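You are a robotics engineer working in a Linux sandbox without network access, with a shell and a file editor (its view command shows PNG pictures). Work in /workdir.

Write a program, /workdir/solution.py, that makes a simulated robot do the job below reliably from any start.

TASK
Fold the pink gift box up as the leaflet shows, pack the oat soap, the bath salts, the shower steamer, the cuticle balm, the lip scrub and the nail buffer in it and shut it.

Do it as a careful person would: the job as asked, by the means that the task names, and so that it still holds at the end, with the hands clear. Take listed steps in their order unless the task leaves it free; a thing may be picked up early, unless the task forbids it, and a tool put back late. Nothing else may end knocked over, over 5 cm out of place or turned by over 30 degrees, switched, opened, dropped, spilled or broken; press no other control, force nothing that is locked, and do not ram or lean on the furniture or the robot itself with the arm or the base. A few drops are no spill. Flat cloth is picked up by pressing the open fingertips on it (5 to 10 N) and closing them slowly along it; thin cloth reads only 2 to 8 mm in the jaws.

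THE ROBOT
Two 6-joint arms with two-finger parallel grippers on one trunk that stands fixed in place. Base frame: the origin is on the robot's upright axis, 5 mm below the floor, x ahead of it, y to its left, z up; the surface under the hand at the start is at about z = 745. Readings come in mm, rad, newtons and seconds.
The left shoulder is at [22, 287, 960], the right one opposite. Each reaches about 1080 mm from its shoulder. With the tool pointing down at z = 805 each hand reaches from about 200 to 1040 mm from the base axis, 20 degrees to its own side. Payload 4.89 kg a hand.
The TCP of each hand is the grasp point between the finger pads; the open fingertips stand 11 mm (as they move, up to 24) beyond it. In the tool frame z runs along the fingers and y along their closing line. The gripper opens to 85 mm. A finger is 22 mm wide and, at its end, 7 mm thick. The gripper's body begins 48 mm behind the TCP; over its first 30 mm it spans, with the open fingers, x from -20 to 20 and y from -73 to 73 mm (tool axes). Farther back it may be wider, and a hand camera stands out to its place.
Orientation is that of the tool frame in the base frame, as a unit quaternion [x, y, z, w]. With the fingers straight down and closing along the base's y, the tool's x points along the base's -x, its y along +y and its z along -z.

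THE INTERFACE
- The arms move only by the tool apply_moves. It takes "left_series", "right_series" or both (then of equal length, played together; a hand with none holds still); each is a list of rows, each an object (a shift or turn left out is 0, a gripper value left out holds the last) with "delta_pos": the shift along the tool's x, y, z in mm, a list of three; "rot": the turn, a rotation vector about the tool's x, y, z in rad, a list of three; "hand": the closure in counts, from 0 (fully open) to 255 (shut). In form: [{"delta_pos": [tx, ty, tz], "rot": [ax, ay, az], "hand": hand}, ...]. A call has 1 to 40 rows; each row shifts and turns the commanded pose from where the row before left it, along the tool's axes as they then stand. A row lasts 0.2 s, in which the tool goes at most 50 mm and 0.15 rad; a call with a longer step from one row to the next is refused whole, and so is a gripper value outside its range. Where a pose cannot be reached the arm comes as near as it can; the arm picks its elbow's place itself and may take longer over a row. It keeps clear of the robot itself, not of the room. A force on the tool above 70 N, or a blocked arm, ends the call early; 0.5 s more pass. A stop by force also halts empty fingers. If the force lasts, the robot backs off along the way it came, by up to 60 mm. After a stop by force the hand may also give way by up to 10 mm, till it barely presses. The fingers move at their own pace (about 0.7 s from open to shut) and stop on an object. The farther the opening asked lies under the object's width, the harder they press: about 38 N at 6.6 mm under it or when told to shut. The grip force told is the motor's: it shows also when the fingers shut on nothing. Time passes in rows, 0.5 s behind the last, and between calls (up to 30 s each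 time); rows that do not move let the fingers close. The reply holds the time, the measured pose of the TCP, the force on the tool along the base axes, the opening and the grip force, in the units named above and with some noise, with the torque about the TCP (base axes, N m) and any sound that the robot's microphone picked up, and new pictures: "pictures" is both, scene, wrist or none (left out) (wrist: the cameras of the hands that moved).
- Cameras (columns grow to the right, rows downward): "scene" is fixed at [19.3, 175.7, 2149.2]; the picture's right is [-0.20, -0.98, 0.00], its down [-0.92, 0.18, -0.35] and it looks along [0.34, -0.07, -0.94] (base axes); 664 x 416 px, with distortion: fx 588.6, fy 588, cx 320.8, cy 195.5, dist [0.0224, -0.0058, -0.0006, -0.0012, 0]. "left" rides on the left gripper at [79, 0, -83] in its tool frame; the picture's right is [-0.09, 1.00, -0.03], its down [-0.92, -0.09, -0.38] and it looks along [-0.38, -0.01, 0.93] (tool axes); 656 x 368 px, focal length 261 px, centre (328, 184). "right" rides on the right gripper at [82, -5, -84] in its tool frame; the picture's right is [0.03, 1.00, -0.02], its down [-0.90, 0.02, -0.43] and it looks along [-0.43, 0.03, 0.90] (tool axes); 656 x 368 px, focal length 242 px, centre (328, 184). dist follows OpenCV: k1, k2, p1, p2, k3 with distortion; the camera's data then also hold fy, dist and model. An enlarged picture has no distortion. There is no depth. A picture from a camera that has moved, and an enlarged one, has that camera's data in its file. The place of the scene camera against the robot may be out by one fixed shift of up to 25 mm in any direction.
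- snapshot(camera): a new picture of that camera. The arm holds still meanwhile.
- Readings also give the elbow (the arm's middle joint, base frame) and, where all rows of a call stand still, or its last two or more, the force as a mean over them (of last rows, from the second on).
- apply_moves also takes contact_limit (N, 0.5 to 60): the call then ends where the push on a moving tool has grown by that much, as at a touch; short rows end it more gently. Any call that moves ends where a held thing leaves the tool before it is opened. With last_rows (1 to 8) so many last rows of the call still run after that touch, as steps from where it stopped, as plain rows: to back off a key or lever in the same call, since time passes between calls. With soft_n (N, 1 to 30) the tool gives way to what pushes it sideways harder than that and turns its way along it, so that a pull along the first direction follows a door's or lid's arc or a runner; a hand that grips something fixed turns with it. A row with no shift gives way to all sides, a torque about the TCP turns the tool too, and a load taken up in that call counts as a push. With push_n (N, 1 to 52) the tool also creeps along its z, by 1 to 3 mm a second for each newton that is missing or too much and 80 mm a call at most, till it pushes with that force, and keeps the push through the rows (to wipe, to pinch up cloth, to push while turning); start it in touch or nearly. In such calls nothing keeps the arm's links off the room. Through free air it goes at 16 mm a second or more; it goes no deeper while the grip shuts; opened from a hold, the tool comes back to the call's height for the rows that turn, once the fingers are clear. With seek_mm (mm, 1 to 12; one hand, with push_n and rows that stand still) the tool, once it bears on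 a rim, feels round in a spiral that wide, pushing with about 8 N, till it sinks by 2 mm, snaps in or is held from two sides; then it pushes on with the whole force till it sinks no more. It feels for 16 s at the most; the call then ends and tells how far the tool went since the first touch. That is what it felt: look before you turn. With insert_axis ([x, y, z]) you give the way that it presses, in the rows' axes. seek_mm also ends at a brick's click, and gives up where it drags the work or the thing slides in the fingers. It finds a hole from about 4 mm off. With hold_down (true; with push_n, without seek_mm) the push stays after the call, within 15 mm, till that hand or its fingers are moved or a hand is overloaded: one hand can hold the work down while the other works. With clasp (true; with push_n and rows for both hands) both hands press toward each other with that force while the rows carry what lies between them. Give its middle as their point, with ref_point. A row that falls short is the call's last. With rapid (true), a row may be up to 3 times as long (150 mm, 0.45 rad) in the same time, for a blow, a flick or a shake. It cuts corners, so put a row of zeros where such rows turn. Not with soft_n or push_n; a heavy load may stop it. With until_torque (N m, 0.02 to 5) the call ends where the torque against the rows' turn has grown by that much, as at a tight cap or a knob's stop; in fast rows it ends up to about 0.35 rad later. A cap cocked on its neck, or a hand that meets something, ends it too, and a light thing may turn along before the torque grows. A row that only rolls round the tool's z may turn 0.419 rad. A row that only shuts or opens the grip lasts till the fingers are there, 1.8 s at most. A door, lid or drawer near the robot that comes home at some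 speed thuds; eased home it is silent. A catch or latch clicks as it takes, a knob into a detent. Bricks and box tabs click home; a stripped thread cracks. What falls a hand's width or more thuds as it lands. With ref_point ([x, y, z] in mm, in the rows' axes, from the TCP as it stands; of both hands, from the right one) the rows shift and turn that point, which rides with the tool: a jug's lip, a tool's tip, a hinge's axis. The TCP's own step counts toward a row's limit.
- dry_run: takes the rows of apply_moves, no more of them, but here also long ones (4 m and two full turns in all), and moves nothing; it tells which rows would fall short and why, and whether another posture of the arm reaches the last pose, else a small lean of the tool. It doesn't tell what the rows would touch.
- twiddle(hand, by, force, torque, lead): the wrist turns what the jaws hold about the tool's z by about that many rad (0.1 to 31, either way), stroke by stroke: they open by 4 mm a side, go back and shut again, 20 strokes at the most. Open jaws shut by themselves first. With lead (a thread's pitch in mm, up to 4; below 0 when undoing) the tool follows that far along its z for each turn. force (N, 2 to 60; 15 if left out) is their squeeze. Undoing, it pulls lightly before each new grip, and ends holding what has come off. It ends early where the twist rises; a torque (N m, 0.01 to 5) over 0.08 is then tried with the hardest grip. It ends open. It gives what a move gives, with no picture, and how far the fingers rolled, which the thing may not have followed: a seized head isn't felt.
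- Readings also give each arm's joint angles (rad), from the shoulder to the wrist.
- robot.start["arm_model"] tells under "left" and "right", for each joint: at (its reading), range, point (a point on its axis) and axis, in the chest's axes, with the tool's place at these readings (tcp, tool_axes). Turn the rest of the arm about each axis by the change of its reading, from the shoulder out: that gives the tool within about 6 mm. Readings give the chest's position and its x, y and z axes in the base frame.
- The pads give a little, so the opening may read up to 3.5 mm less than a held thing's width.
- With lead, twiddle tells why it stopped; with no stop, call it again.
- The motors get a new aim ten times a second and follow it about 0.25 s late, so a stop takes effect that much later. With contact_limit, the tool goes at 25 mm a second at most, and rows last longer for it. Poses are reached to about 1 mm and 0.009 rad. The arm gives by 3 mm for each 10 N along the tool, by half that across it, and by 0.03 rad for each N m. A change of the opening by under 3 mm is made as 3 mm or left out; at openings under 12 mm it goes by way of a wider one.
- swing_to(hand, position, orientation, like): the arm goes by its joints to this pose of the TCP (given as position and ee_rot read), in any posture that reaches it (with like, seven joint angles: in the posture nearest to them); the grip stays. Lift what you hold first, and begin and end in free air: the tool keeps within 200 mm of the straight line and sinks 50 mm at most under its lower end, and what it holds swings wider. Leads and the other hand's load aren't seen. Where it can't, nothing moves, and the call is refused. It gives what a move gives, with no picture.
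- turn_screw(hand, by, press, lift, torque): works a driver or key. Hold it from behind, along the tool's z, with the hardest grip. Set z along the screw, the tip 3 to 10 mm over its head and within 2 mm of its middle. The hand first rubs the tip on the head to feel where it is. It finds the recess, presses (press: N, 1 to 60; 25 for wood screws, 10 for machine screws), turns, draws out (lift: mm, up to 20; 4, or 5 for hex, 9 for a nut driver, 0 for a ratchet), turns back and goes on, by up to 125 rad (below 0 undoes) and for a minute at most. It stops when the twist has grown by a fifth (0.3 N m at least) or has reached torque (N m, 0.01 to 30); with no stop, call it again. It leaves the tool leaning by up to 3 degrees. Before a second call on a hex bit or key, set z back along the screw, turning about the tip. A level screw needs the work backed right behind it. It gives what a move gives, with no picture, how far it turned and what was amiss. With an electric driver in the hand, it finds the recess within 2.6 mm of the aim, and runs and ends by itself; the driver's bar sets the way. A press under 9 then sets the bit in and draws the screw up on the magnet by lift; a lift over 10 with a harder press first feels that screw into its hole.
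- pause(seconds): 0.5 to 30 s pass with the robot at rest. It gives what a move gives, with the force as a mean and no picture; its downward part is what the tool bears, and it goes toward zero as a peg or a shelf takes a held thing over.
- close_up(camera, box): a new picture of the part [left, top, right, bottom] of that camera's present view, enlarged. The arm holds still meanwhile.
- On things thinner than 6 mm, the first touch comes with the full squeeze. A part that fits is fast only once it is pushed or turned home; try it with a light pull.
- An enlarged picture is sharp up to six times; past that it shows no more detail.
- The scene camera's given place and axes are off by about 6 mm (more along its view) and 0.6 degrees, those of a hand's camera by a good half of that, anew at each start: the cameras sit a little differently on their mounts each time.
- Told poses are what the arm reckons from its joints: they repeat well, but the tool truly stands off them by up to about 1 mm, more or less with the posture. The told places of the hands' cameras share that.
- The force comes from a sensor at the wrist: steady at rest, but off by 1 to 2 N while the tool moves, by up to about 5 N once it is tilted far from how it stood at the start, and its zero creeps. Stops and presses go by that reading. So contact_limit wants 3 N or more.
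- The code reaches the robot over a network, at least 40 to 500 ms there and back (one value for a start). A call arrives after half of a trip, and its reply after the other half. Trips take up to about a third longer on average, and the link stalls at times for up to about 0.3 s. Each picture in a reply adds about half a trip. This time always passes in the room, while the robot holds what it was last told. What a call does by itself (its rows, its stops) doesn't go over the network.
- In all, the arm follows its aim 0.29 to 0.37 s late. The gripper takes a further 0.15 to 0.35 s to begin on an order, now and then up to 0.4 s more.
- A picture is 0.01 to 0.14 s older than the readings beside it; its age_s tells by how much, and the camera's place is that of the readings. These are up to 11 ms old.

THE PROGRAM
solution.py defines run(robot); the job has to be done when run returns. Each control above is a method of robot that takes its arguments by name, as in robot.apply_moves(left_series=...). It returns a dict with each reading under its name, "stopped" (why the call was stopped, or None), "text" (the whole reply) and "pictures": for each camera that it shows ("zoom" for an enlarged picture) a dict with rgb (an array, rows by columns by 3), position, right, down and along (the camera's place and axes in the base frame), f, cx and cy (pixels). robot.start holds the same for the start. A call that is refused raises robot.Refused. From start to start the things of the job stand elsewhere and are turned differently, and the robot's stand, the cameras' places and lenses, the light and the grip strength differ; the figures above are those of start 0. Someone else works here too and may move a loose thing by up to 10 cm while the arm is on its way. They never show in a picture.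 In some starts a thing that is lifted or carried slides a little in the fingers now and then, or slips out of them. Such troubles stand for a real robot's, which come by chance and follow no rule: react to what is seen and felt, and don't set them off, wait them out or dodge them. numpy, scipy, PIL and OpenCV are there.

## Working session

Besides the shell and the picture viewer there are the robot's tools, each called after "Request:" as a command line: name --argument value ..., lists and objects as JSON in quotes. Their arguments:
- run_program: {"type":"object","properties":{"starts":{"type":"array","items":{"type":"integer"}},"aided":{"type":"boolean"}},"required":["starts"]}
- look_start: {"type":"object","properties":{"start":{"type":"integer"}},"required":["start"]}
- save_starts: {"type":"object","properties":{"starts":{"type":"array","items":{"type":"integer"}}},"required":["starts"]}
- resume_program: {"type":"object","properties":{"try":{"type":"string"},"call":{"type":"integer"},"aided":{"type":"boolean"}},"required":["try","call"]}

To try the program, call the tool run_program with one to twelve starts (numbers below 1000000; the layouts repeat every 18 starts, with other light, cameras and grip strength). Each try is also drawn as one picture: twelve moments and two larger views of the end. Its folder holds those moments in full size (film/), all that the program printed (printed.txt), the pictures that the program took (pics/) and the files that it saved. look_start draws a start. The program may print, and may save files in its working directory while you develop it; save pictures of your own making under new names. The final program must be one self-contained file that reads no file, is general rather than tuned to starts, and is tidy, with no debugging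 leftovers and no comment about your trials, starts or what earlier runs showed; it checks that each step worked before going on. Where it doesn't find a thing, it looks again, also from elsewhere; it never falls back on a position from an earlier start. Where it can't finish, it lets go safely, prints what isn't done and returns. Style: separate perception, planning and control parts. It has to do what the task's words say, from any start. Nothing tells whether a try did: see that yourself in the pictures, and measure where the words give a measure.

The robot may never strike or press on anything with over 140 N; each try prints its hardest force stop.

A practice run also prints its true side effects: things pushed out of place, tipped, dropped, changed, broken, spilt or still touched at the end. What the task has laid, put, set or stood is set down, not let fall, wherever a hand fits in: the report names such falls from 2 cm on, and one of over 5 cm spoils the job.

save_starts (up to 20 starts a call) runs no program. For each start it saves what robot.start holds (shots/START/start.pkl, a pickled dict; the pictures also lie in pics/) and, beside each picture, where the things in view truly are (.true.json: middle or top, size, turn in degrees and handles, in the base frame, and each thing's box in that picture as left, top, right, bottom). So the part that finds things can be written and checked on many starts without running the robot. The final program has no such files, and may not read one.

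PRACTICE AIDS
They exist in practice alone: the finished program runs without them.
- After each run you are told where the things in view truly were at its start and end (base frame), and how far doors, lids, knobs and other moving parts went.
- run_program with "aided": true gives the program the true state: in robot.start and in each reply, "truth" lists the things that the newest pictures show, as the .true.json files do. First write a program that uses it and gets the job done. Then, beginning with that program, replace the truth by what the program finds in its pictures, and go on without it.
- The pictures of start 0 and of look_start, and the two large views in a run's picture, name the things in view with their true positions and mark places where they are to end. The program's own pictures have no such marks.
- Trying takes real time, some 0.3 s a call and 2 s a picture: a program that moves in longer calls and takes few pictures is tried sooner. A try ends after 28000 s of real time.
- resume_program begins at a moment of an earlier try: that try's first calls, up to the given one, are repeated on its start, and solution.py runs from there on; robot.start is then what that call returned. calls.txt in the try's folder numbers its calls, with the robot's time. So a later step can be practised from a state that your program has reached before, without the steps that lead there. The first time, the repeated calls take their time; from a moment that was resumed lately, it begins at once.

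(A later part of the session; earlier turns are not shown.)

```bash
cd /workdir && cat src/c_motions.py src/z_dev.py
```

```text
# =============================================================== planning: motions
# Each motion is a set of tool poses in the box's frame; poses() lists the ones
# that decide about reach and room, beginning with the one it starts from.

class Probe:
    """The shut fingertips feel for the middle of the floor."""

    @staticmethod
    def at(z):
        return tool((0, 0, z), rz(0), gap=0)

    def poses(self):
        return [self.at(25), self.at(0)]


class Flap(NamedTuple):
    """The side of the shut fingers lifts a flap by friction on its edge and lays it over."""
    hinge: np.ndarray
    outward: np.ndarray
    depth: float
    end: float
    force, dwell = 9.5, 1
    stages = (0, 4, 14, 28)

    def at(self, out, z):
        rotation = rz(bearing(-self.outward)) @ ry(0.5)
        return tool(self.hinge + out * self.outward + (0, 0, z), rotation, (-FINGER, 0, TIP), 0)

    def on_edge(self, push, angle, z):
        return self.at((self.depth - push) * cos(angle), (self.depth - push) * sin(angle) + z)

    def folding(self):
        radius, half = self.depth - FINGER, CARD / 2
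        under = [self.on_edge(-2, 0, 0.7), self.on_edge(3, 0, 1), self.on_edge(3, 0, 2)]
        up = [self.on_edge(3, a, -3 - 0.03 * a) for a in range(15, 56, 10)]
        over = [self.at(radius * cos(a) + half * sin(a), radius * sin(a) + half * (1 - cos(a)))
                for a in np.linspace(75, self.end, 6)]
        return under + up + over

    def leaving(self):
        radius = self.depth - FINGER
        return [self.at(-radius / 2, radius), self.at(10, self.depth + 12)]

    def poses(self):
        return [self.on_edge(-9, 0, 70), self.on_edge(-12, 0, 0), self.folding()[-1], *self.leaving()]


class FrontLift(NamedTuple):
    """The side of the shut fingers lifts the front panels by friction on their side edge."""
    outward: np.ndarray
    end: float
    force, dwell = 8.5, 6

    @property
    def stages(self):
        return [a for a in (0, 4, 12, 22, 36, 56, 76) if a < self.end] + [self.end]

    def on_edge(self, push, angle, z):
        sx = self.outward[0]
        point = (sx * (92 - push), -HALF_Y - 88 * cos(angle), 88 * sin(angle) + z)
        return tool(point, rz(-3.5 * sx) @ ry(-0.5 * sx), (sx * FINGER, 7, TIP), 0)

    def poses(self):
        return [self.on_edge(-9, 0, 75)] + [self.on_edge(-12, a, 0) for a in (0, self.end / 2, self.end)]


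class Fork(NamedTuple):
    """The barely open fingers straddle an ear and turn it about its upright crease."""
    sx: int
    sy: int
    start: float

    def at(self, angle, gap):
        along = vec(-self.sx * sin(angle), self.sy * cos(angle), 0)
        return tool(vec(self.sx * HALF_X, self.sy * 87, 25) + 50 * along, rz(bearing(-self.sx * along)), gap=gap)

    def turning(self, start, end):
        return [self.at(a, 5) for a in np.linspace(start, end, 2 + int(abs(end - start) / 18))]

    def poses(self):
        return [self.at(self.start, 50).raised(55), self.at(self.start, 50), *self.turning(self.start, OVERFOLD),
                self.at(90, 20).raised(55)]


class Pinch(NamedTuple):
    """The fingers take a standing side wall by its faces."""
    sx: int
    y: float
    tilt: float = 0.0
    tipping: float = 0.0

    def at(self, gap):
        return tool((self.sx * HALF_X, self.y, 18 + 0.14 * abs(self.tilt)), rx(self.tilt) @ rz(-90), gap=gap)

    def tipped(self):
        """The tray rolls back over the crease of the back wall, which slides in under it."""
        grip, crease = self.at(0), vec(0, HALF_Y, CARD / 2)
        return [Pose(crease + rx(-a) @ (grip.p - crease) + (0, -2 * HALF_Y * (1 - cos(a)), min(a / 10, CARD)),
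                     rx(-a) @ grip.R, 0) for a in np.arange(0, self.tipping + 1, 8)]

    def poses(self):
        return [self.at(36).raised(65), *self.tipped()]


class Roll:
    """The fingers raise the front wall, press its top flat and pinch the inner wall in."""

    @staticmethod
    def at(y, z, tilt, gap=0, finger=1):
        return tool((0, y - HALF_Y, z), rx(tilt), (0, finger * gap / 2, tip_reach(gap)), gap)

    def on_top(self, angle, press):
        out = CARD / 2 - press + 7 * sin(max(0, 35 - angle))
        return self.at(15 * sin(angle) - out * cos(angle), 52.5 + 15 * cos(angle) + out * sin(angle),
                       min(55, 90 - angle))

    def raising(self):
        arc = [self.at(-radius * cos(a), radius * sin(a), tilt)
               for a, radius, tilt in ((30, 87, 45), (45, 85, 55), (60, 78, 55), (75, 72, 55))]
        return [self.at(-115, 60, 45), self.at(-108, 28, 45), self.at(-85, 26, 45), *arc, self.on_top(0, 0)]

    def rolling(self):
        flat = [self.on_top(a, press) for a, press in ((20, 1), (35, 2), (55, 3), (72, 4), (90, 4))]
        down = [self.at(y, z, tilt, gap, -1) for y, z, tilt, gap in
                ((-5, 40, 10, 36), (-1.5, 30, 5, 32), (-1.5, 18, 0, 28), (-1.5, 9, 0, 26))]
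        pinch = [self.at(-1.5, z, 0, gap, -1) for z, gap in ((11, 21), (13, 16), (15, 12), (16, 5), (13, 5))]
        return [flat] + [[pose] for pose in (self.at(32, 52.5, -3, 42), *down, *pinch)]

    def leaving(self, z):
        return self.at(-8, z, 0, 20, -1)

    def latching(self):
        return self.at(6.5, RIM, 0)

    def poses(self):
        return [self.at(-115, 100, 45), *self.raising()[1::2], *[leg[-1] for leg in self.rolling()[:6]]]


class Shut:
    """One hand swings the lid over while the other's fingertip guides the tuck flap in."""

    @staticmethod
    def at(y, z, tilt=25):
        return tool((0, y, z), rx(-tilt) @ rz(-90), (-FINGER, 0, TIP), 0)

    @staticmethod
    def guide(tilt, press=0):
        return tool((0, -HALF_Y - CARD / 2 + press * tilt / 120, RIM - press), rx(tilt) @ rz(90), (1, 0, TIP), 0)

    def raising(self):
        arc = [self.at(HALF_Y + 205 * cos(a), 205 * sin(a)) for a in (12, 25, 40, 60, 80, 90)]
        return [self.at(350, 12), self.at(300, 12), *arc]

    def on_lid(self, angle):
        return self.at(HALF_Y - 125 * sin(angle) + cos(angle), HEIGHT + 125 * cos(angle) + sin(angle),
                       min(38, 25 + angle / 4))

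    def poses(self):
        return [self.at(350, 140), *self.raising()[::2], self.on_lid(30), self.on_lid(58)]


ROWS = {-27: ("oat soap", "bath salts", "cuticle balm"), 31: ("nail buffer", "shower steamer", "lip scrub")}
ROW_END = 80.0          # beyond this the lid's wings come down
GRIP_HEIGHT = 7.0       # of the fingertips, over a thing's foot


class Carry(NamedTuple):
    """The hand, leaning about its closing line, sets things down in the tray."""
    tilt: float

    def at(self, foot, yaw, gap):
        return tool(foot + vec(0, 0, GRIP_HEIGHT), rz(yaw) @ ry(-self.tilt), (0, 0, tip_reach(gap)), gap)

    def poses(self):
        return [self.at(vec(x, y, 0), 0, 45) for x in (-60, 60) for y in ROWS]



# ---------------------------------------------------------------- dev only
import pickle, base64, traceback, builtins
from PIL import Image
np.set_printoptions(suppress=True, precision=1, linewidth=200)
STATE = None; UNTIL = 99
ONLY = None
class Spy:
    def __init__(s, r): s.r = r; s.start = r.start; s.Refused = r.Refused; s.n = 0; s.T = {}; s.t = 0; s.N = {}
    def __getattr__(s, name):
        def f(**k):
            s.n += 1; o = getattr(s.r, name)(**k); s.t = o.get('time', s.t)
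            if o.get('pictures'):
                for t in o.get('truth') or []:
                    key = t['name'].replace('pink gift ', '').replace('box ', ''); s.T[key] = t; s.N[key] = s.n
            if o.get('stopped') and 'as was asked' not in o['stopped']: log('  STOP', o['stopped'][:150])
            for l in o['text'].split('\n'):
                if l.startswith('heard') or (name == 'apply_moves' and not re.match(r'(time|left_|right_|\w+ joints allow|chest|stop|$)', l)): log('  TXT', l[:200])
            return o
        return f
def log(*a):
    with open('log.txt', 'a') as f: builtins.print(f'{SPY.n}@{SPY.t:.0f}', *a, file=f)
def print(*a): log(*a)
NAMES = {k: k.replace('near', 'left').replace('far', 'right') for k in PANELS}
NAMES.update({'near wall': 'left side', 'far wall': 'right side', 'near wing': 'left lid wing', 'far wing': 'right lid wing', 'tuck flap': 'lid flap'})
def tplace():
    T = {k: t for k, t in SPY.T.items() if SPY.N[k] >= SPY.n - 1}
    L = {'left side': (-95.7, 0), 'right side': (95.7, 0), 'front wall': (0, -89.7), 'back wall': (0, 89.7)}
    P = [L[k] for k in L if k in T]; W = [T[k]['pivot'][:2] for k in L if k in T]
    if 'box' in T: P += [(0, 0)]; W += [T['box']['centre'][:2]]
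    if len(P) < 2: return None
    P = np.array(P) @ (1, 1j); W = np.array(W) @ (1, 1j)
    q = np.sum((W - W.mean()) * np.conj(P - P.mean())); q /= abs(q); c = W.mean() - q * P.mean()
    return vec(c.real, c.imag, np.degrees(np.angle(q)))
def compare(box):
    t = tplace(); e = vec(*[box[k] for k in PLACE])
    o = f"at{e.round().astype(int).tolist()}" + ('' if t is None else f" err{(e - t).round(1).tolist()}")
    for k in PANELS:
        tv = SPY.T.get(NAMES[k], {}).get('now') if SPY.N.get(NAMES[k], -9) >= SPY.n - 1 else None
        if (abs(box[k]) > 1.5 or abs(tv or 0) > 1.5) and not (abs(box[k] - 90) < 1.5 and abs((90 if tv is None else tv) - 90) < 2.5):
            o += f" {''.join(w[0] for w in k.split())}{'g' * ('wing' in k)}={box[k]:.0f}" + ('' if tv is None else f'/{tv:.0f}')
    return o.replace(', ', ',')
def hook(name, after=None, before=None, owner=None):
    f = getattr(owner, name) if owner else globals()[name]
    def g(*a, **k):
        if before: before(*a, **k)
        r = f(*a, **k)
        if after: after(r, *a, **k)
        return r
    setattr(owner, name, g) if owner else globals().__setitem__(name, g)
def state(j): return dict(box=dict(j.box), mounts=j.mounts, room=tuple(j.room), things={k: tuple(t) for k, t in j.things.items()}, clicks=j.arms.clicks, n=SPY.n)
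def keep(name, o):
    with open(name + '.pkl', 'ab') as f: pickle.dump(o, f)
hook('locate', lambda r, v, b, s: (log(f'look {r.points} {r.share:.2f}', compare(r.box)), keep('looks', dict(n=SPY.n, box=dict(b), sought=s, fit=dict(r.box), mounts=JOB.mounts, T={k: t for k, t in SPY.T.items() if SPY.N[k] == SPY.n}))))
hook('confirm', lambda r, j, h, **k: log(f'  confirm {LAST[0].points} {LAST[0].share:.2f}', compare(LAST[0].box).split(' ')[1:2]), owner=Bench)
LAST = [None]
hook('fit_outline', lambda r, *a: LAST.__setitem__(0, r))
hook('follow_edge', lambda r, h, m, p, z: log(f'  lift {r} push{p:.1f} z{z:.1f}'))
def trace(r, h, *poses, **k):
    with open('trace.txt', 'a') as f: builtins.print(SPY.n, h.name[0], poses[-1].point().round(1), 'off', h.beyond(poses[-1]), 'F', h.force(), 'O', h.arms.force(OTHER[h.name]) @ h.box.axes, 'g', h.arms.gap(h.name), file=f)
hook('move', trace, owner=Hand)
hook('find_things', lambda r, *a: log('  things', ' '.join(f"{k.split()[1]}:{t.score:.2f}" + (f"{(t.top[:2] - SPY.T[k]['centre'][:2]).round().astype(int).tolist()}" if k in SPY.T else '') for k, t in r.items()).replace(', ', ',')))
hook('press', lambda r, h, p, f: log(f'  press {h.force().round()}'), owner=Hand)
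hook('touch', lambda r, h, p, s: log(f'  touch {h.name} {r:.1f}'), owner=Hand)
def _plan(j, task, work, check=False):
    p = plan_task(j.room, j.box, task); h = p.hold and p.hold.pose
    keep('states', dict(state(j), step=None))
    log(f"{type(p.way.motion).__name__} {p.way.hand}{' flip' * p.way.flipped} m{p.margin:.0f}" + (f" hold{h.point()[:2].round()} to{bearing(-h.R[:, 2]):.0f}/{np.degrees(np.arccos(-h.R[2, 2])):.0f} cam{bearing(h.R[:, 0]):.0f}" if h else ''))
hook('perform', before=_plan, owner=Bench)
hook('survey', lambda r, j: log('survey', compare(j.box), f"z{j.box['z']:.1f}", SPY.T.get('box', {}).get('centre'), j.mounts, f"far{j.room.far - j.box['x']:.0f}"), owner=Bench)
_run, _steps = run, Job.steps
def steps(j):
    global JOB; JOB = j; first = 0
    if STATE:
        s = pickle.loads(base64.b64decode(STATE)); first = s['step']; SPY.n = s['n']
        j.box, j.mounts, j.room, j.things, j.arms.clicks = Box(s['box']), s['mounts'], Room(*s['room']), {k: Thing(*t) for k, t in s['things'].items()}, s['clicks']
    def one(i, f):
        log(f'STEP {i}'); keep('states', dict(state(j), step=i)); f()
    return [(n, partial(one, i, f)) for i, (n, f) in enumerate(_steps(j))][first:UNTIL] if not ONLY else [(n, partial(one, i, f)) for i, (n, f) in enumerate(_steps(j)) if i in ONLY]
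Job.steps = steps
def run(robot):
    global SPY; SPY = Spy(robot)
    try: _run(SPY)
    except Exception: log(traceback.format_exc()[-900:])
    builtins.print([l[:90] for l in open('log.txt') if 'setback' in l or 'not done' in l or 'Error' in l][:4])
```

```bash
cd /workdir && cat src/b_perception.py
```

```text
# ====================================================================== perception

class View:
    """A picture from a hand's camera, with that camera's place."""

    def __init__(self, hand, picture, mount, box):
        self.hand = hand
        self.f, self.middle = picture["f"], vec(picture["cx"] - 0.5, picture["cy"] - 0.5)
        self.told = vec(*picture["position"]), np.column_stack([picture[k] for k in ("right", "down", "along")])
        self.correct(mount)
        self.rgb = cv2.GaussianBlur(np.asarray(picture["rgb"], np.float32), (0, 0), 0.8)
        red, green, blue = np.moveaxis(np.log(self.rgb + 6), -1, 0)
        pinkness = red + 0.5 * blue - 1.5 * green
        beside = self.silhouette(box.faces()) == 0
        beside |= beside.mean() < 0.02
        white = np.percentile(self.rgb[beside, 1], 90)
        lit = beside & (self.rgb[..., 1] > 0.6 * white)
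        table = np.percentile(pinkness[lit], 30, method="nearest")
        self.table = np.median(self.rgb[lit & (abs(pinkness - table) < 0.05)], axis=0)
        self.dark = self.rgb.max(axis=-1) < 0.33 * np.percentile(self.rgb[..., 1], 90)
        card = np.percentile(pinkness[~self.dark], 95)
        self.pink = (pinkness > table + np.clip((card - table) / 2, 0.07, 0.16)) & ~self.dark
        self.excess = self.rgb @ (vec(1, -1.5, 0.5) / self.table).astype(np.float32)
        self.evidence = np.where(self.dark, 0, np.where(self.pink, 1, -1)).astype(np.float32)

    def correct(self, mount):
        """Allow for the camera's turn and shift on its mount."""
        position, axes = self.told
        self.position, self.axes = position + axes @ mount[3:], axes @ turn(mount[:3])

    def project(self, points):
        q = (points - self.position) @ self.axes
        return self.middle + self.f * q[..., :2] / np.maximum(q[..., 2:], 10)

    def shadow(self, points, z):
        """Where the lines of sight through the points meet the level z."""
        rays = points - self.position
        return self.position + rays * (z - self.position[2]) / np.minimum(rays[..., 2:], -1e-3)

    def on_level(self, pixels, z):
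        rays = np.column_stack([(pixels - self.middle) / self.f, np.ones(len(pixels))])
        return self.shadow(self.position + rays @ self.axes.T, z)

    def silhouette(self, faces):
        return fill(self.rgb.shape[:2], [self.project(face) for face in faces])


def fill(shape, polygons):
    mask = np.zeros(shape, np.uint8)
    for polygon in polygons:
        cv2.fillPoly(mask, [np.round(polygon * 16).astype(np.int32)], 1, shift=4)
    return mask


def sample(image, pixels, outside=0.0):
    """The image's values at these (column, row) places."""
    at = np.asarray(pixels, np.float32)
    grid = at if at.ndim == 3 else at[:, None]
    values = cv2.remap(np.asarray(image, np.float32), grid, None, cv2.INTER_LINEAR, borderValue=(outside,) * 3)
    return values if at.ndim == 3 else values[:, 0]


def level_grid(middle, z, radius, step):
    """Points on a level, with x along the columns and y along the rows."""
    x, y = np.meshgrid(*[np.arange(-radius, radius + step / 2, step)] * 2)
    return np.stack([x + middle[0], y + middle[1], np.full_like(x, z)], axis=-1)


def search_box(view, box, radius, turns):
    """The place within that radius and those turns where the box covers the pink best."""
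    step, size = 5.0, 460
    evidence = sample(view.evidence, view.project(level_grid(box.origin, box["z"], radius + size, step)))
    best, found = -np.inf, box
    for by in turns:
        turned = box.but({"yaw": box["yaw"] + by})
        shadows = [(view.shadow(face, box["z"]) - box.origin + size)[:, :2] / step for face in turned.faces()]
        inside = fill((int(2 * size / step) + 1,) * 2, shadows).astype(np.float32)
        template = 2 * inside - cv2.dilate(inside, np.ones((11, 11)))
        _, score, _, at = cv2.minMaxLoc(cv2.matchTemplate(evidence, template, cv2.TM_CCORR))
        if score > best:
            best, found = score, turned.but(zip("xy", box.origin[:2] + vec(*at) * step - radius))
    return found


def search_fold(view, box, name, low, high):
    """The fold of one panel, between those angles, with which the box covers the pink best."""
    def score(angle):
        mask = view.silhouette(box.but({name: angle}).faces())
        return view.evidence[mask > 0].sum() - 0.3 * abs(angle - box[name])

    return box.but({name: max(np.arange(low, high + 1, 2.0), key=score)})


class Match(NamedTuple):
    """Points of the box's outline and the pink edge that a view shows at each."""
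    view: View
    index: np.ndarray
    pixels: np.ndarray
    normals: np.ndarray
    expected: int

    def errors(self, points):
        return np.sum((self.view.project(points[self.index]) - self.pixels) * self.normals, axis=1)


def match_outline(view, box, reach):
    """Look for the pink's edge within `reach` pixels of each point on the box's silhouette."""
    points, directions = box.edges()
    pixels = view.project(points)
    normals = (view.project(points + directions) - pixels) @ [[0, 1], [-1, 0]]
    normals /= np.maximum(np.linalg.norm(normals, axis=1, keepdims=True), 1e-6)
    mask = view.silhouette(box.faces())
    normals[sample(mask, pixels + 3 * normals) > 0.5] *= -1
    outer = pixels[:, None] + normals[:, None] * vec(2, 4, 6)[:, None]
    index = np.flatnonzero((sample(mask | view.dark, outer, 1).max(axis=1) < 0.3)
                           & (sample(mask & ~view.dark, pixels - 3 * normals) > 0.7))
    if len(index) == 0:
        return Match(view, index, pixels[index], normals[index], 0)
    pixels, normals = pixels[index], normals[index]
    offsets = np.arange(-reach, reach + 0.1, 0.5)

    def across(image, shift):
        return sample(image, pixels[:, None] + normals[:, None] * (offsets + shift)[:, None])

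    drop = across(view.excess, -1) - across(view.excess, 1)
    edge = (across(view.evidence, -2.5) > 0.5) & (across(view.evidence, 3) < -0.5) & (drop > 0.015)
    peak = np.argmax(np.where(edge, drop * (1 - 0.5 * abs(offsets) / reach), 0), axis=1)
    weights = np.maximum(drop, 1e-6) ** 2 * (abs(offsets - offsets[peak, None]) <= 1.5)
    found = pixels + normals * (weights @ offsets / weights.sum(axis=1))[:, None]
    good = edge.any(axis=1)
    return Match(view, index[good], found[good], normals[good], len(index))


class Fit(NamedTuple):
    box: Box
    mounts: dict
    points: int
    share: float

    @property
    def good(self):
        return self.points >= 40 and self.share >= 0.6


MOUNT_SPREAD = vec(0.4, 0.4, 0.4, 4, 4, 4)


def fit_outline(views, box, spreads, mounts=None):
    """Fit the figures named in `spreads` to the views, and the cameras' mounts if given."""
    names, hands = list(spreads), list(mounts or ())
    prior = np.concatenate([[box[name] for name in names], np.zeros(6 * len(hands))])
    spread = np.concatenate([list(spreads.values())] + [MOUNT_SPREAD] * len(hands))
    values = np.concatenate([prior[:len(names)]] + [mounts[hand] for hand in hands])

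    def unpack(v):
        fitted = dict(zip(hands, v[len(names):].reshape(-1, 6)))
        for view in views:
            if view.hand in fitted:
                view.correct(fitted[view.hand])
        return box.but(zip(names, v)), fitted

    def errors(v, matches):
        points = unpack(v)[0].edges()[0]
        return np.concatenate([match.errors(points) for match in matches])

    def residuals(v, matches):
        e = errors(v, matches)
        return np.concatenate([np.sign(e) * np.sqrt(np.log1p(e ** 2)), (v - prior) / spread])

    for reach in (14, 8, 4):
        matches = [match_outline(view, unpack(values)[0], reach) for view in views]
        values = least_squares(residuals, values, args=(matches,), x_scale=spread, max_nfev=15).x
    near = int(np.sum(abs(errors(values, matches)) < 2))
    return Fit(*unpack(values), near, near / max(1, sum(match.expected for match in matches)))


def locate(view, box, sought):
    """Fit the box's place and folds to a view from above; `sought` gives ranges for uncertain folds."""
    def fit_from(guess):
        spreads = {name: 6 if "ear" in name else 1.5 for name in PANELS if abs(guess[name]) > 5}
        spreads.update(dict.fromkeys(sought, 12), x=10, y=10, yaw=3)
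        guess = fit_outline([view], guess, spreads).box
        for name, (low, high) in sought.items():
            guess = search_fold(view, guess.but({name: box[name]}), name, low, high)
        return fit_outline([view], guess, spreads)

    fit = fit_from(box)
    if fit.share < 0.85:
        fit = max(fit, fit_from(search_box(view, box, 130, range(-40, 41, 2))), key=lambda f: f.share)
    return fit


def free_depth(views, box):
    """The x up to which the table is free behind the blank: the leaflet's pink drawings stand there."""
    own = max(face[:, 0].max() for face in box.faces())
    nearest = own + 170
    for view in views:
        rows, columns = np.nonzero(cv2.erode(view.pink.astype(np.uint8), np.ones((3, 3))))
        x, y, _ = view.on_level(np.column_stack([columns, rows]), box["z"] + 15).T
        x = np.sort(x[(x > own + 10) & (abs(y - box["y"]) < 300)])
        if len(x) > 20:
            nearest = min(nearest, x[20])
    return max(own, nearest - 45)


class TopView:
    """A view redrawn as from straight above, at the level of the things' tops."""
    STEP = 1.5

    def __init__(self, view, middle, z, radius):
        grid = level_grid(middle, z, radius, self.STEP)
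        self.corner = grid[0, 0]
        pixels = view.project(grid)
        self.seen = cv2.erode(sample(np.ones_like(view.evidence), pixels), np.ones((7, 7))) > 0.99
        self.shade = np.log(sample(view.rgb / view.table, pixels) + 0.04)
        dx, dy = (cv2.Sobel(self.shade, -1, i, 1 - i) for i in (1, 0))
        self.tensor = np.dstack([(a * b).sum(axis=-1) * self.seen for a, b in ((dx, dx), (dx, dy), (dy, dy))])

    def cells(self, points):
        return (points - self.corner)[..., :2] / self.STEP

    @staticmethod
    def edge(tensor, normals):
        """From 0 to 1: how plainly the picture changes across, and not along, an outline."""
        x, y = normals[..., 0], normals[..., 1]
        across = tensor[..., 0] * x * x + 2 * tensor[..., 1] * x * y + tensor[..., 2] * y * y
        strength = np.sqrt(np.maximum(4 * across - 3 * (tensor[..., 0] + tensor[..., 2]), 0))
        return strength / (strength + 0.8)

    def likeness(self, kind):
        """From 0 to 1: how well each cell's colour suits the kind; a glare suits any kind halfway."""
        chroma = self.shade[..., [0, 2]] - self.shade[..., [1]]
        full = np.linalg.norm(kind.colour)
        along, aside = np.moveaxis(chroma @ rz(bearing(vec(*kind.colour)))[:2, :2], -1, 0)
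        hue = np.exp(-(aside / (0.05 + 0.3 * abs(along))) ** 2)
        depth = np.clip(along / (0.5 * full), 0, 1) * np.clip((1.6 * full + 0.2 - along) / 0.12, 0, 1)
        light = np.clip((self.shade.max(axis=-1) + 0.5) / 0.4, 0, 1)
        glare = np.clip((self.shade.min(axis=-1) - 0.2) / 0.2, 0, 1)
        return (np.maximum(hue * depth * light, 0.5 * glare) * self.seen).astype(np.float32)


def spot_thing(tops, name):
    """For each cell, how well a thing of that name fits there at its best turn, and that turn."""
    kind, step = KINDS[name], TopView.STEP
    yaws = vec(0) if kind.round else np.arange(0, 90 if kind.width == kind.length else 180, 10.0)
    scores, counts = 0, 0
    for top in tops:
        likeness, edges, layers = top.likeness(kind), {}, []
        for yaw in yaws:
            points, normals = Thing(name, np.zeros(3), yaw, 1, 0).rim()
            runs = np.zeros((4,) + likeness.shape, np.float32)
            for i, (cell, normal) in enumerate(zip(np.round(points / step).astype(int), normals)):
                key = round(bearing(normal)) % 180
                if key not in edges:
                    edges[key] = cv2.dilate(top.edge(top.tensor, normal).astype(np.float32), np.ones((3, 3)))
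                runs[i // 8] += np.roll(edges[key], (-cell[1], -cell[0]), (0, 1)) / 8
            face = fill((49, 49), [points[:, :2] / step + 24]).astype(np.float32)
            colour = cv2.filter2D(likeness, -1, face / face.sum())
            layers.append(runs.prod(axis=0) ** 0.25 * colour)
        scores, counts = scores + np.array(layers), counts + cv2.erode(top.seen.astype(np.uint8), np.ones((31, 31)))
    scores = scores / np.maximum(counts, 1)
    return scores.max(axis=0), yaws[scores.argmax(axis=0)]


def refine_thing(tops, thing):
    """Climb to the place, turn and size at which the top's rim lies on the sharpest edges."""
    def sharpness(t):
        points, normals = t.rim()
        return sum(top.edge(sample(top.tensor, top.cells(points)), normals).sum() for top in tops)

    for size in (2, 2, 1, 1, 1, 0.5, 0.5):
        changes = size * np.vstack([np.zeros(4), np.eye(4), -np.eye(4)])
        thing = max((thing._replace(top=thing.top + (dx, dy, 0), yaw=thing.yaw + 2 * by,
                                    scale=np.clip(thing.scale + 0.03 * grow, 0.88, 1.12))
                     for dx, dy, by, grow in changes), key=sharpness)
    return thing


def find_things(views, names, middle, level, radius, least=0.2):
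    """The things of these names that lie on that level, within `radius` of `middle`."""
    z = level + np.mean([KINDS[name].height for name in names])
    tops = [TopView(view, middle, z, radius + 40) for view in views]
    grid = level_grid(middle, z, radius + 40, TopView.STEP)
    free = np.linalg.norm(grid[..., :2] - middle[:2], axis=-1) <= radius
    maps, found = {name: spot_thing(tops, name) for name in names}, {}
    while maps:
        name = max(maps, key=lambda n: (maps[n][0] * free).max())
        scores, yaws = maps.pop(name)
        cell = np.unravel_index((scores * free).argmax(), free.shape)
        if scores[cell] * free[cell] < least:
            break
        found[name] = refine_thing(tops, Thing(name, grid[cell], yaws[cell], 1.0, scores[cell]))
        free &= np.linalg.norm(grid - grid[cell], axis=-1) > 28
    return found
```

```bash
cd /workdir && cat dev/sub.py dev/mk.py dev/fake.py dev/fakeall.sh
```

```text
def sub(f,*pairs):
    import glob
    p=glob.glob(f'/workdir/src/{f}_*.py')[0]; s=open(p).read()
    for a,b in zip(pairs[::2],pairs[1::2]):
        if isinstance(a,tuple):
            i=s.index(a[0]); j=s.index(a[1],i+1) if a[1] else len(s); s=s[:i]+b+s[j:]
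        else:
            assert a in s,a; s=s.replace(a,b)
    open(p,'w').write(s)
"""mk.py [final] | [until=N] [from=RUN:STEP[:CALL]]"""
import sys,glob,pickle,base64
A=dict((a.split('=')+[1])[:2] for a in sys.argv[1:])
s='\n'.join(open(f).read().rstrip('\n')+'\n\n' for f in sorted(glob.glob('/workdir/src/[a-y]_*.py'))).rstrip('\n')+'\n'
def loadall(p):
    o=[]
    with open(p,'rb') as f:
        try:
            while 1: o.append(pickle.load(f))
        except EOFError: return o
if 'final' not in A:
    z=open('/workdir/src/z_dev.py').read(); st=None
    if 'from' in A:
        r,k,*c=A['from'].split(':'); S=loadall(f'/workdir/runs/{r}/states.pkl')
        S=[x for x in S if (x['n']==int(c[0]) if c else x['step']==int(k))][0]; S['step']=int(k); print('call',S['n'])
        st=base64.b64encode(pickle.dumps(S)).decode()
    s+=z.replace('STATE = None; UNTIL = 99',f"STATE = {st!r}; UNTIL = {A.get('until',99)}")
    if 'only' in A: s=s.replace('ONLY = None',f"ONLY = [{A['only']}]")
    if 'extra' in A: s+=open(A['extra']).read()
open('/workdir/solution.py','w').write(s); compile(s,'s','exec')
exec(open('/workdir/dev/ld.py').read())
V='-v' in sys.argv
class FakeRobot:
    Refused=KeyError
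    def __init__(s,n): s.start=start(n)
class FArms(Arms):
    job=None; worst={}; rows=0
    def move(s,paths,step=45,swing=8.4,rest=0,limit=None):
        tr=waypoints(s.aim,paths,step,swing); s.rows+=len(next(iter(tr.values())))+3+rest
        for h,t in tr.items():
            a=Arm(h,*stack(t)); o=s.aim[OTHER[h]]
            for k,v in (('room',s.job.room.margin(a).min()),('clear',a.clearance(Arm(OTHER[h],o.p,o.R)) if len(tr)==1 else 99)):
                s.worst[k]=min(s.worst.get(k,99),v)
                if V and v<3:
                    O=Arm(OTHER[h],o.p,o.R); As=[Arm(h,q.p,q.R) for q in t]
                    i=int(np.argmin([s.job.room.margin(x) if k=='room' else x.clearance(O) for x in As])); x=As[i]
                    D=np.linalg.norm(x.balls[:,None]-O.balls,axis=-1)
                    s.job.out.append(f"  {k} {v:.0f} {h} row{i}/{len(t)} p{x.p.round()} yaw{x.yaw:.0f} slack{x.slack:.0f} other{o.p.round()} limbs{D.min()-100:.0f}{np.unravel_index(D.argmin(),D.shape)[0]},{np.unravel_index(D.argmin(),D.shape)[1]} hh{x.distance(O.points(HAND_EDGES)):.0f} hb{x.distance(O.balls[1:])-50:.0f} bh{O.distance(x.balls[1:])-50:.0f}")
        for h,t in tr.items(): s.aim[h]=t[-1]
        return False
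class FJob(Job):
    def __init__(s,n):
        Job.__init__(s,FakeRobot(n)); s.arms=FArms(FakeRobot(n)); s.arms.job=s; s.arms.clicks=1; s.out=[]
        s.box=tbox(n); T=truth(n)
        s.things={k:Thing(k,vec(*T[k]['centre'][:2],T[k]['foot_top_z'][1]),T[k]['yaw']+90,1,1) for k in KINDS if k in T}
        s.room=Room.around(s.box)._replace(things=np.array([t.top for t in s.things.values()]))
        s.room=s.room._replace(far=max(s.room.far,FOOT[n%18]-35))
        for h in HANDS: s.arms.aim[h]=s.room.rest(h)
    def inspect(s,y=0,**k):
        s.park('right')
        s.travel('left',viewpoint(s.room,'left',s.box.point((0,y,0)),320))
    def confirm(s,h,**k): pass
    def look_for(s,n): pass
    def hold_down(s,hand,hold):
        hand.move(hold.pose)
        if hold.pose.point()[1] > HALF_Y: s.box = s.box.but(LID_FLAT)
    def perform(s,task,work,check=False):
        p=plan_task(s.room,s.box,task); place=getattr(work,'keywords',{}).get('place')
        def w(hand,m):
            hand.move(*m.poses())
            if place: hand.box=place; hand.move(*m.poses()[::-1])
        Job.perform(s,task,w,check)
        W=s.arms.worst; t=f"{type(p.way.motion).__name__}{'' if not place else [round(place[k]-s.box[k]) for k in PLACE]}:{p.way.hand[0]}{'f'*p.way.flipped}{p.margin:.0f}"
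        if V and p.hold: t+=f" hold{np.round(p.hold.pose.point()[:2]).tolist()} to{bearing(-p.hold.pose.R[:,2]):.0f}/{np.degrees(np.arccos(-p.hold.pose.R[2,2])):.0f} cam{bearing(p.hold.pose.R[:,0]):.0f}"
        if min(W.values())<min(p.margin-3,5): t+=f"(r{W['room']:.0f} c{W['clear']:.0f})"
        s.out.append(t); W.clear()
    def pack_thing(s,name,slot):
        t=s.transfer(name,slot); s.out.append(f"{name.split()[1]}{t.score:.0f}/{np.degrees(np.arccos(-t.put.R[2,2])):.0f}")
        s.travel('right',t.pick.raised(60)); s.travel('right',t.put.raised(60))
FOOT=json.load(open('/workdir/dev/foot.json'))
if __name__=='__main__':
  for n in [int(a) for a in sys.argv[1:] if a!='-v'] or range(18):
    t=time.time(); j=FJob(n)
    try:
        for name,f in j.steps()[1:]: f()
    except Failure as e: j.out.append(f'FAIL {e}')
    print(n,('\n' if V else ' ').join(j.out).replace(', ',','),f'{time.time()-t:.0f}s rows={j.arms.rows}',flush=True)
cd /workdir; (python3 dev/fake.py 0 1 2 3 4 5 6 7 8 > /tmp/o1 2>&1 &  python3 dev/fake.py 9 10 11 12 13 14 15 16 17 > /tmp/o2 2>&1; wait); cat /tmp/o1 /tmp/o2 | uniq | sed -E 's/(Flap|Fork|Pinch|FrontLift|Roll|Shut):([lr]f?)(20|1[0-9]) /\2 /g; s/[a-z]+(6[5-9]|7[0-9])\/0 //g; s/Pinch\[/[/g'
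```

```bash
cd /workdir && ls runs | tail -14; for d in runs/064_*; do echo $d; grep -E "survey|things" $d/log.txt | cut -c1-230; done
```

```text
060_start24
061_start24
062_start24
063_start24
064_start100
064_start101
064_start104
064_start105
064_start106
064_start107
064_start108
064_start109
064_start111
064_start112
runs/064_start100
25@47   things salts:0.59[0,1] soap:0.54[0,1] steamer:0.45[1,1] balm:0.45[0,-1] scrub:0.39[-2,0] buffer:0.33[0,0]
25@47 survey at[707,204,-8] err[0.4,-1.1,-0.5] z747.3 [707.0, 205.0, 748.0] {'left': array([-0.1, -0.1, -0. ,  2.4, -3.1, -3.9]), 'right': array([ 0.4, -0. , -0. ,  0.6, -2.6,  5.2])} far175
25@47 done: find the blank and the things
29@54   things salts:0.82[1,0] scrub:0.70[-1,0] steamer:0.64[1,1] buffer:0.62[0,0] balm:0.57[0,0]
33@61   things scrub:0.74[-1,0] buffer:0.65[0,1]
37@67   things salts:0.60[0,1] steamer:0.59[1,1] soap:0.51[0,1] balm:0.48[0,0]
    return plan_transfer(self.room, self.box, self.things[name], others, slot)
runs/064_start101
25@48   things salts:0.70[0,1] balm:0.66[3,-1] buffer:0.64[1,1] steamer:0.58[1,0] scrub:0.51[85,-223] soap:0.42[2,0]
25@48 survey at[420,266,-2] err[0.1,-1.1,-0.5] z733.6 [420.0, 267.0, 734.0] {'left': array([ 0. , -0.7,  0.2,  4.5, -1.3,  8.4]), 'right': array([ 0. , -0.6, -0.3,  2.3, -0.4,  4.4])} far158
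25@48 done: find the blank and the things
29@54   things balm:0.71[3,1] salts:0.70[0,0] buffer:0.65[2,0] steamer:0.60[1,0] scrub:0.53[83,-224] soap:0.42[2,-1]
    return plan_transfer(self.room, self.box, self.things[name], others, slot)
runs/064_start104
25@49   things salts:0.75[0,1] soap:0.72[1,0] balm:0.66[1,-1] buffer:0.62[0,0] scrub:0.60[0,-1] steamer:0.41[0,1]
25@49 survey at[382,184,-12] err[-0.6,-1.3,-0.1] z741.1 [383.0, 185.0, 742.0] {'left': array([ 0.3, -0.1, -0.5,  0.1, -2.2, -3.5]), 'right': array([ 0.6,  0.2, -0.3, -0.4,  0.4, -2. ])} far197
25@49 done: find the blank and the things
29@56   things salts:1.33[-1,0] soap:0.74[1,0] balm:0.65[2,1] buffer:0.61[0,1] scrub:0.58[1,0] steamer:0.45[0,1]
    return plan_transfer(self.room, self.box, self.things[name], others, slot)
runs/064_start105
25@50   things steamer:0.71[2,1] salts:0.65[0,1] soap:0.48[2,0] balm:0.46[1,0] scrub:0.34[1,0] buffer:0.32[-1,-1]
25@50 survey at[416,149,15] err[1.0,-0.9,-0.4] z747.2 [415.0, 150.0, 747.0] {'left': array([ 0.1, -0.4,  0.4, -0.1,  1.8, -4.4]), 'right': array([ 0.4, -0.6,  0.6,  0.3, -0.9,  2. ])} far206
25@50 done: find the blank and the things
29@57   things steamer:0.73[1,1] salts:0.66[-12,7] soap:0.58[2,2] balm:0.56[1,1] buffer:0.55[-1,1] scrub:0.36[0,0]
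    return plan_transfer(self.room, self.box, self.things[name], others, slot)
runs/064_start106
25@49   things balm:0.74[0,0] steamer:0.74[0,2] buffer:0.68[0,1] salts:0.55[16,7] scrub:0.47[0,-1] soap:0.38[15,-3]
25@49 survey at[501,179,8] err[-1.4,-1.2,-0.2] z747.5 [502.0, 180.0, 748.0] {'left': array([-0.1, -0.5,  0.1,  2.7, -0.6,  0.3]), 'right': array([ 0.1,  0.1,  0.4, -2.1, -0.3,  8.3])} far199
25@49 done: find the blank and the things
29@56   things steamer:0.75[-1,1] balm:0.75[0,2] buffer:0.69[-1,1] scrub:0.35[-1,-1] salts:0.31[26,77]
33@63   things scrub:0.59[-1,0] buffer:0.56[1,1]
37@70   things salts:0.77[-1,0] balm:0.56[-3,1] steamer:0.42[-1,0] soap:0.39[-1,0] buffer:0.31[-2,0]
    return plan_transfer(self.room, self.box, self.things[name], others, slot)
runs/064_start107
25@51   things salts:0.68[0,0] steamer:0.60[0,1] buffer:0.59[1,-1] scrub:0.49[1,-1] soap:0.38[0,1]
29@59   things buffer:0.59[3,0] balm:0.51[1,0] salts:0.38[16,4]
29@59 survey at[418,232,13] z742.7 [417.0, 233.0, 743.0] {'left': array([-0.1, -0.4,  0.4,  3.8, -2.7, -0.2]), 'right': array([ 0.1, -0.1,  0.2,  3.8,  0.1,  7.7])} far182
29@59 done: find the blank and the things
33@66   things salts:0.66[-1,0] steamer:0.64[-1,1] buffer:0.59[0,0] soap:0.56[0,2] scrub:0.51[0,-1]
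37@73   things balm:0.88[3,2] buffer:0.60[2,1]
    return plan_transfer(self.room, self.box, self.things[name], others, slot)
runs/064_start108
25@50   things steamer:0.77[1,0] balm:0.74[2,3] buffer:0.62[0,-1] scrub:0.56[1,0]
29@57   things scrub:0.67[1,0]
33@64   things salts:0.67[1,1] steamer:0.64[1,0] balm:0.58[1,3] buffer:0.42[0,1] scrub:0.36[-1,-1] soap:0.33[1,0]
33@64 survey at[510,237,-16] err[0.0,-1.9,-0.3] z744.9 [510.0, 239.0, 746.0] {'left': array([ 0.2, -0.3, -0.2,  4.4,  0.5, -4.6]), 'right': array([-0. , -0.1, -0.1,  0.7,  3.8,  7.6])} far212
33@64 done: find the blank and the things
37@71   things steamer:0.78[1,0] salts:0.64[3,3] buffer:0.63[0,0] balm:0.60[2,2] scrub:0.50[1,0]
41@78   things scrub:0.66[1,0] buffer:0.64[1,0]
45@85   things salts:0.68[1,1] balm:0.40[-1,2] steamer:0.39[2,0] soap:0.32[-115,-269] buffer:0.31[0,0]
    return plan_transfer(self.room, self.box, self.things[name], others, slot)
runs/064_start109
25@52   things salts:0.67[1,-1] soap:0.67[2,-1] balm:0.65[1,0] buffer:0.63[-1,0] steamer:0.58[0,-1] scrub:0.57[0,0]
25@52 survey at[693,197,-7] err[1.0,-1.7,0.1] z735.0 [692.0, 199.0, 736.0] {'left': array([-0.1, -0.4, -0.9, -0.5, -5.3, 11.1]), 'right': array([-0.2,  0.4, -0.8,  4.5,  1. ,  3.7])} far171
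25@52 done: find the blank and the things
29@58   things balm:0.74[2,2] buffer:0.69[0,1] soap:0.68[2,-1] salts:0.61[1,-1] steamer:0.60[0,-1] scrub:0.43[0,0]
    return plan_transfer(self.room, self.box, self.things[name], others, slot)
runs/064_start111
25@48   things balm:1.42[3,-1] steamer:0.72[0,0] buffer:0.71[1,-1] salts:0.66[1,-1] scrub:0.65[1,0]
29@54   things 
33@60   things balm:0.69[1,1] salts:0.68[2,0] buffer:0.65[0,0] steamer:0.54[0,1] soap:0.51[1,1] scrub:0.48[1,1]
33@60 survey at[603,240,18] err[0.1,-1.0,1.0] z742.0 [603.0, 241.0, 743.0] {'left': array([-0.2, -0.1, -0.5,  2.5, -0.1,  2.8]), 'right': array([-0.1, -0.1, -0.7,  2.7,  4.2,  1.8])} far239
33@60 done: find the blank and the things
37@66   things soap:0.73[2,1] buffer:0.71[0,1] balm:0.70[2,1] steamer:0.69[1,0] salts:0.67[2,0] scrub:0.58[1,1]
    return plan_transfer(self.room, self.box, self.things[name], others, slot)
runs/064_start112
25@49   things scrub:0.64[1,-1] steamer:0.61[1,0] balm:0.60[5,0] salts:0.49[2,2]
29@56   things salts:0.73[0,2] soap:0.56[2,1]
33@62   things balm:0.47[2,1] buffer:0.47[1,-1] steamer:0.39[1,0] salts:0.36[3,2]
33@62 survey at[461,162,20] err[1.4,-1.2,0.0] z738.6 [460.0, 163.0, 739.0] {'left': array([ 0.1, -0.4,  0.2,  0.1, -0.7,  2.6]), 'right': array([-0.3, -0.3, -0.1,  0.1,  1.5,  1.1])} far181
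33@62 done: find the blank and the things
37@69   things balm:1.06[4,1] scrub:0.62[1,0] steamer:0.59[1,0] salts:0.50[2,0] buffer:0.41[3,-1] soap:0.35[1,0]
    return plan_transfer(self.room, self.box, self.things[name], others, slot)
```

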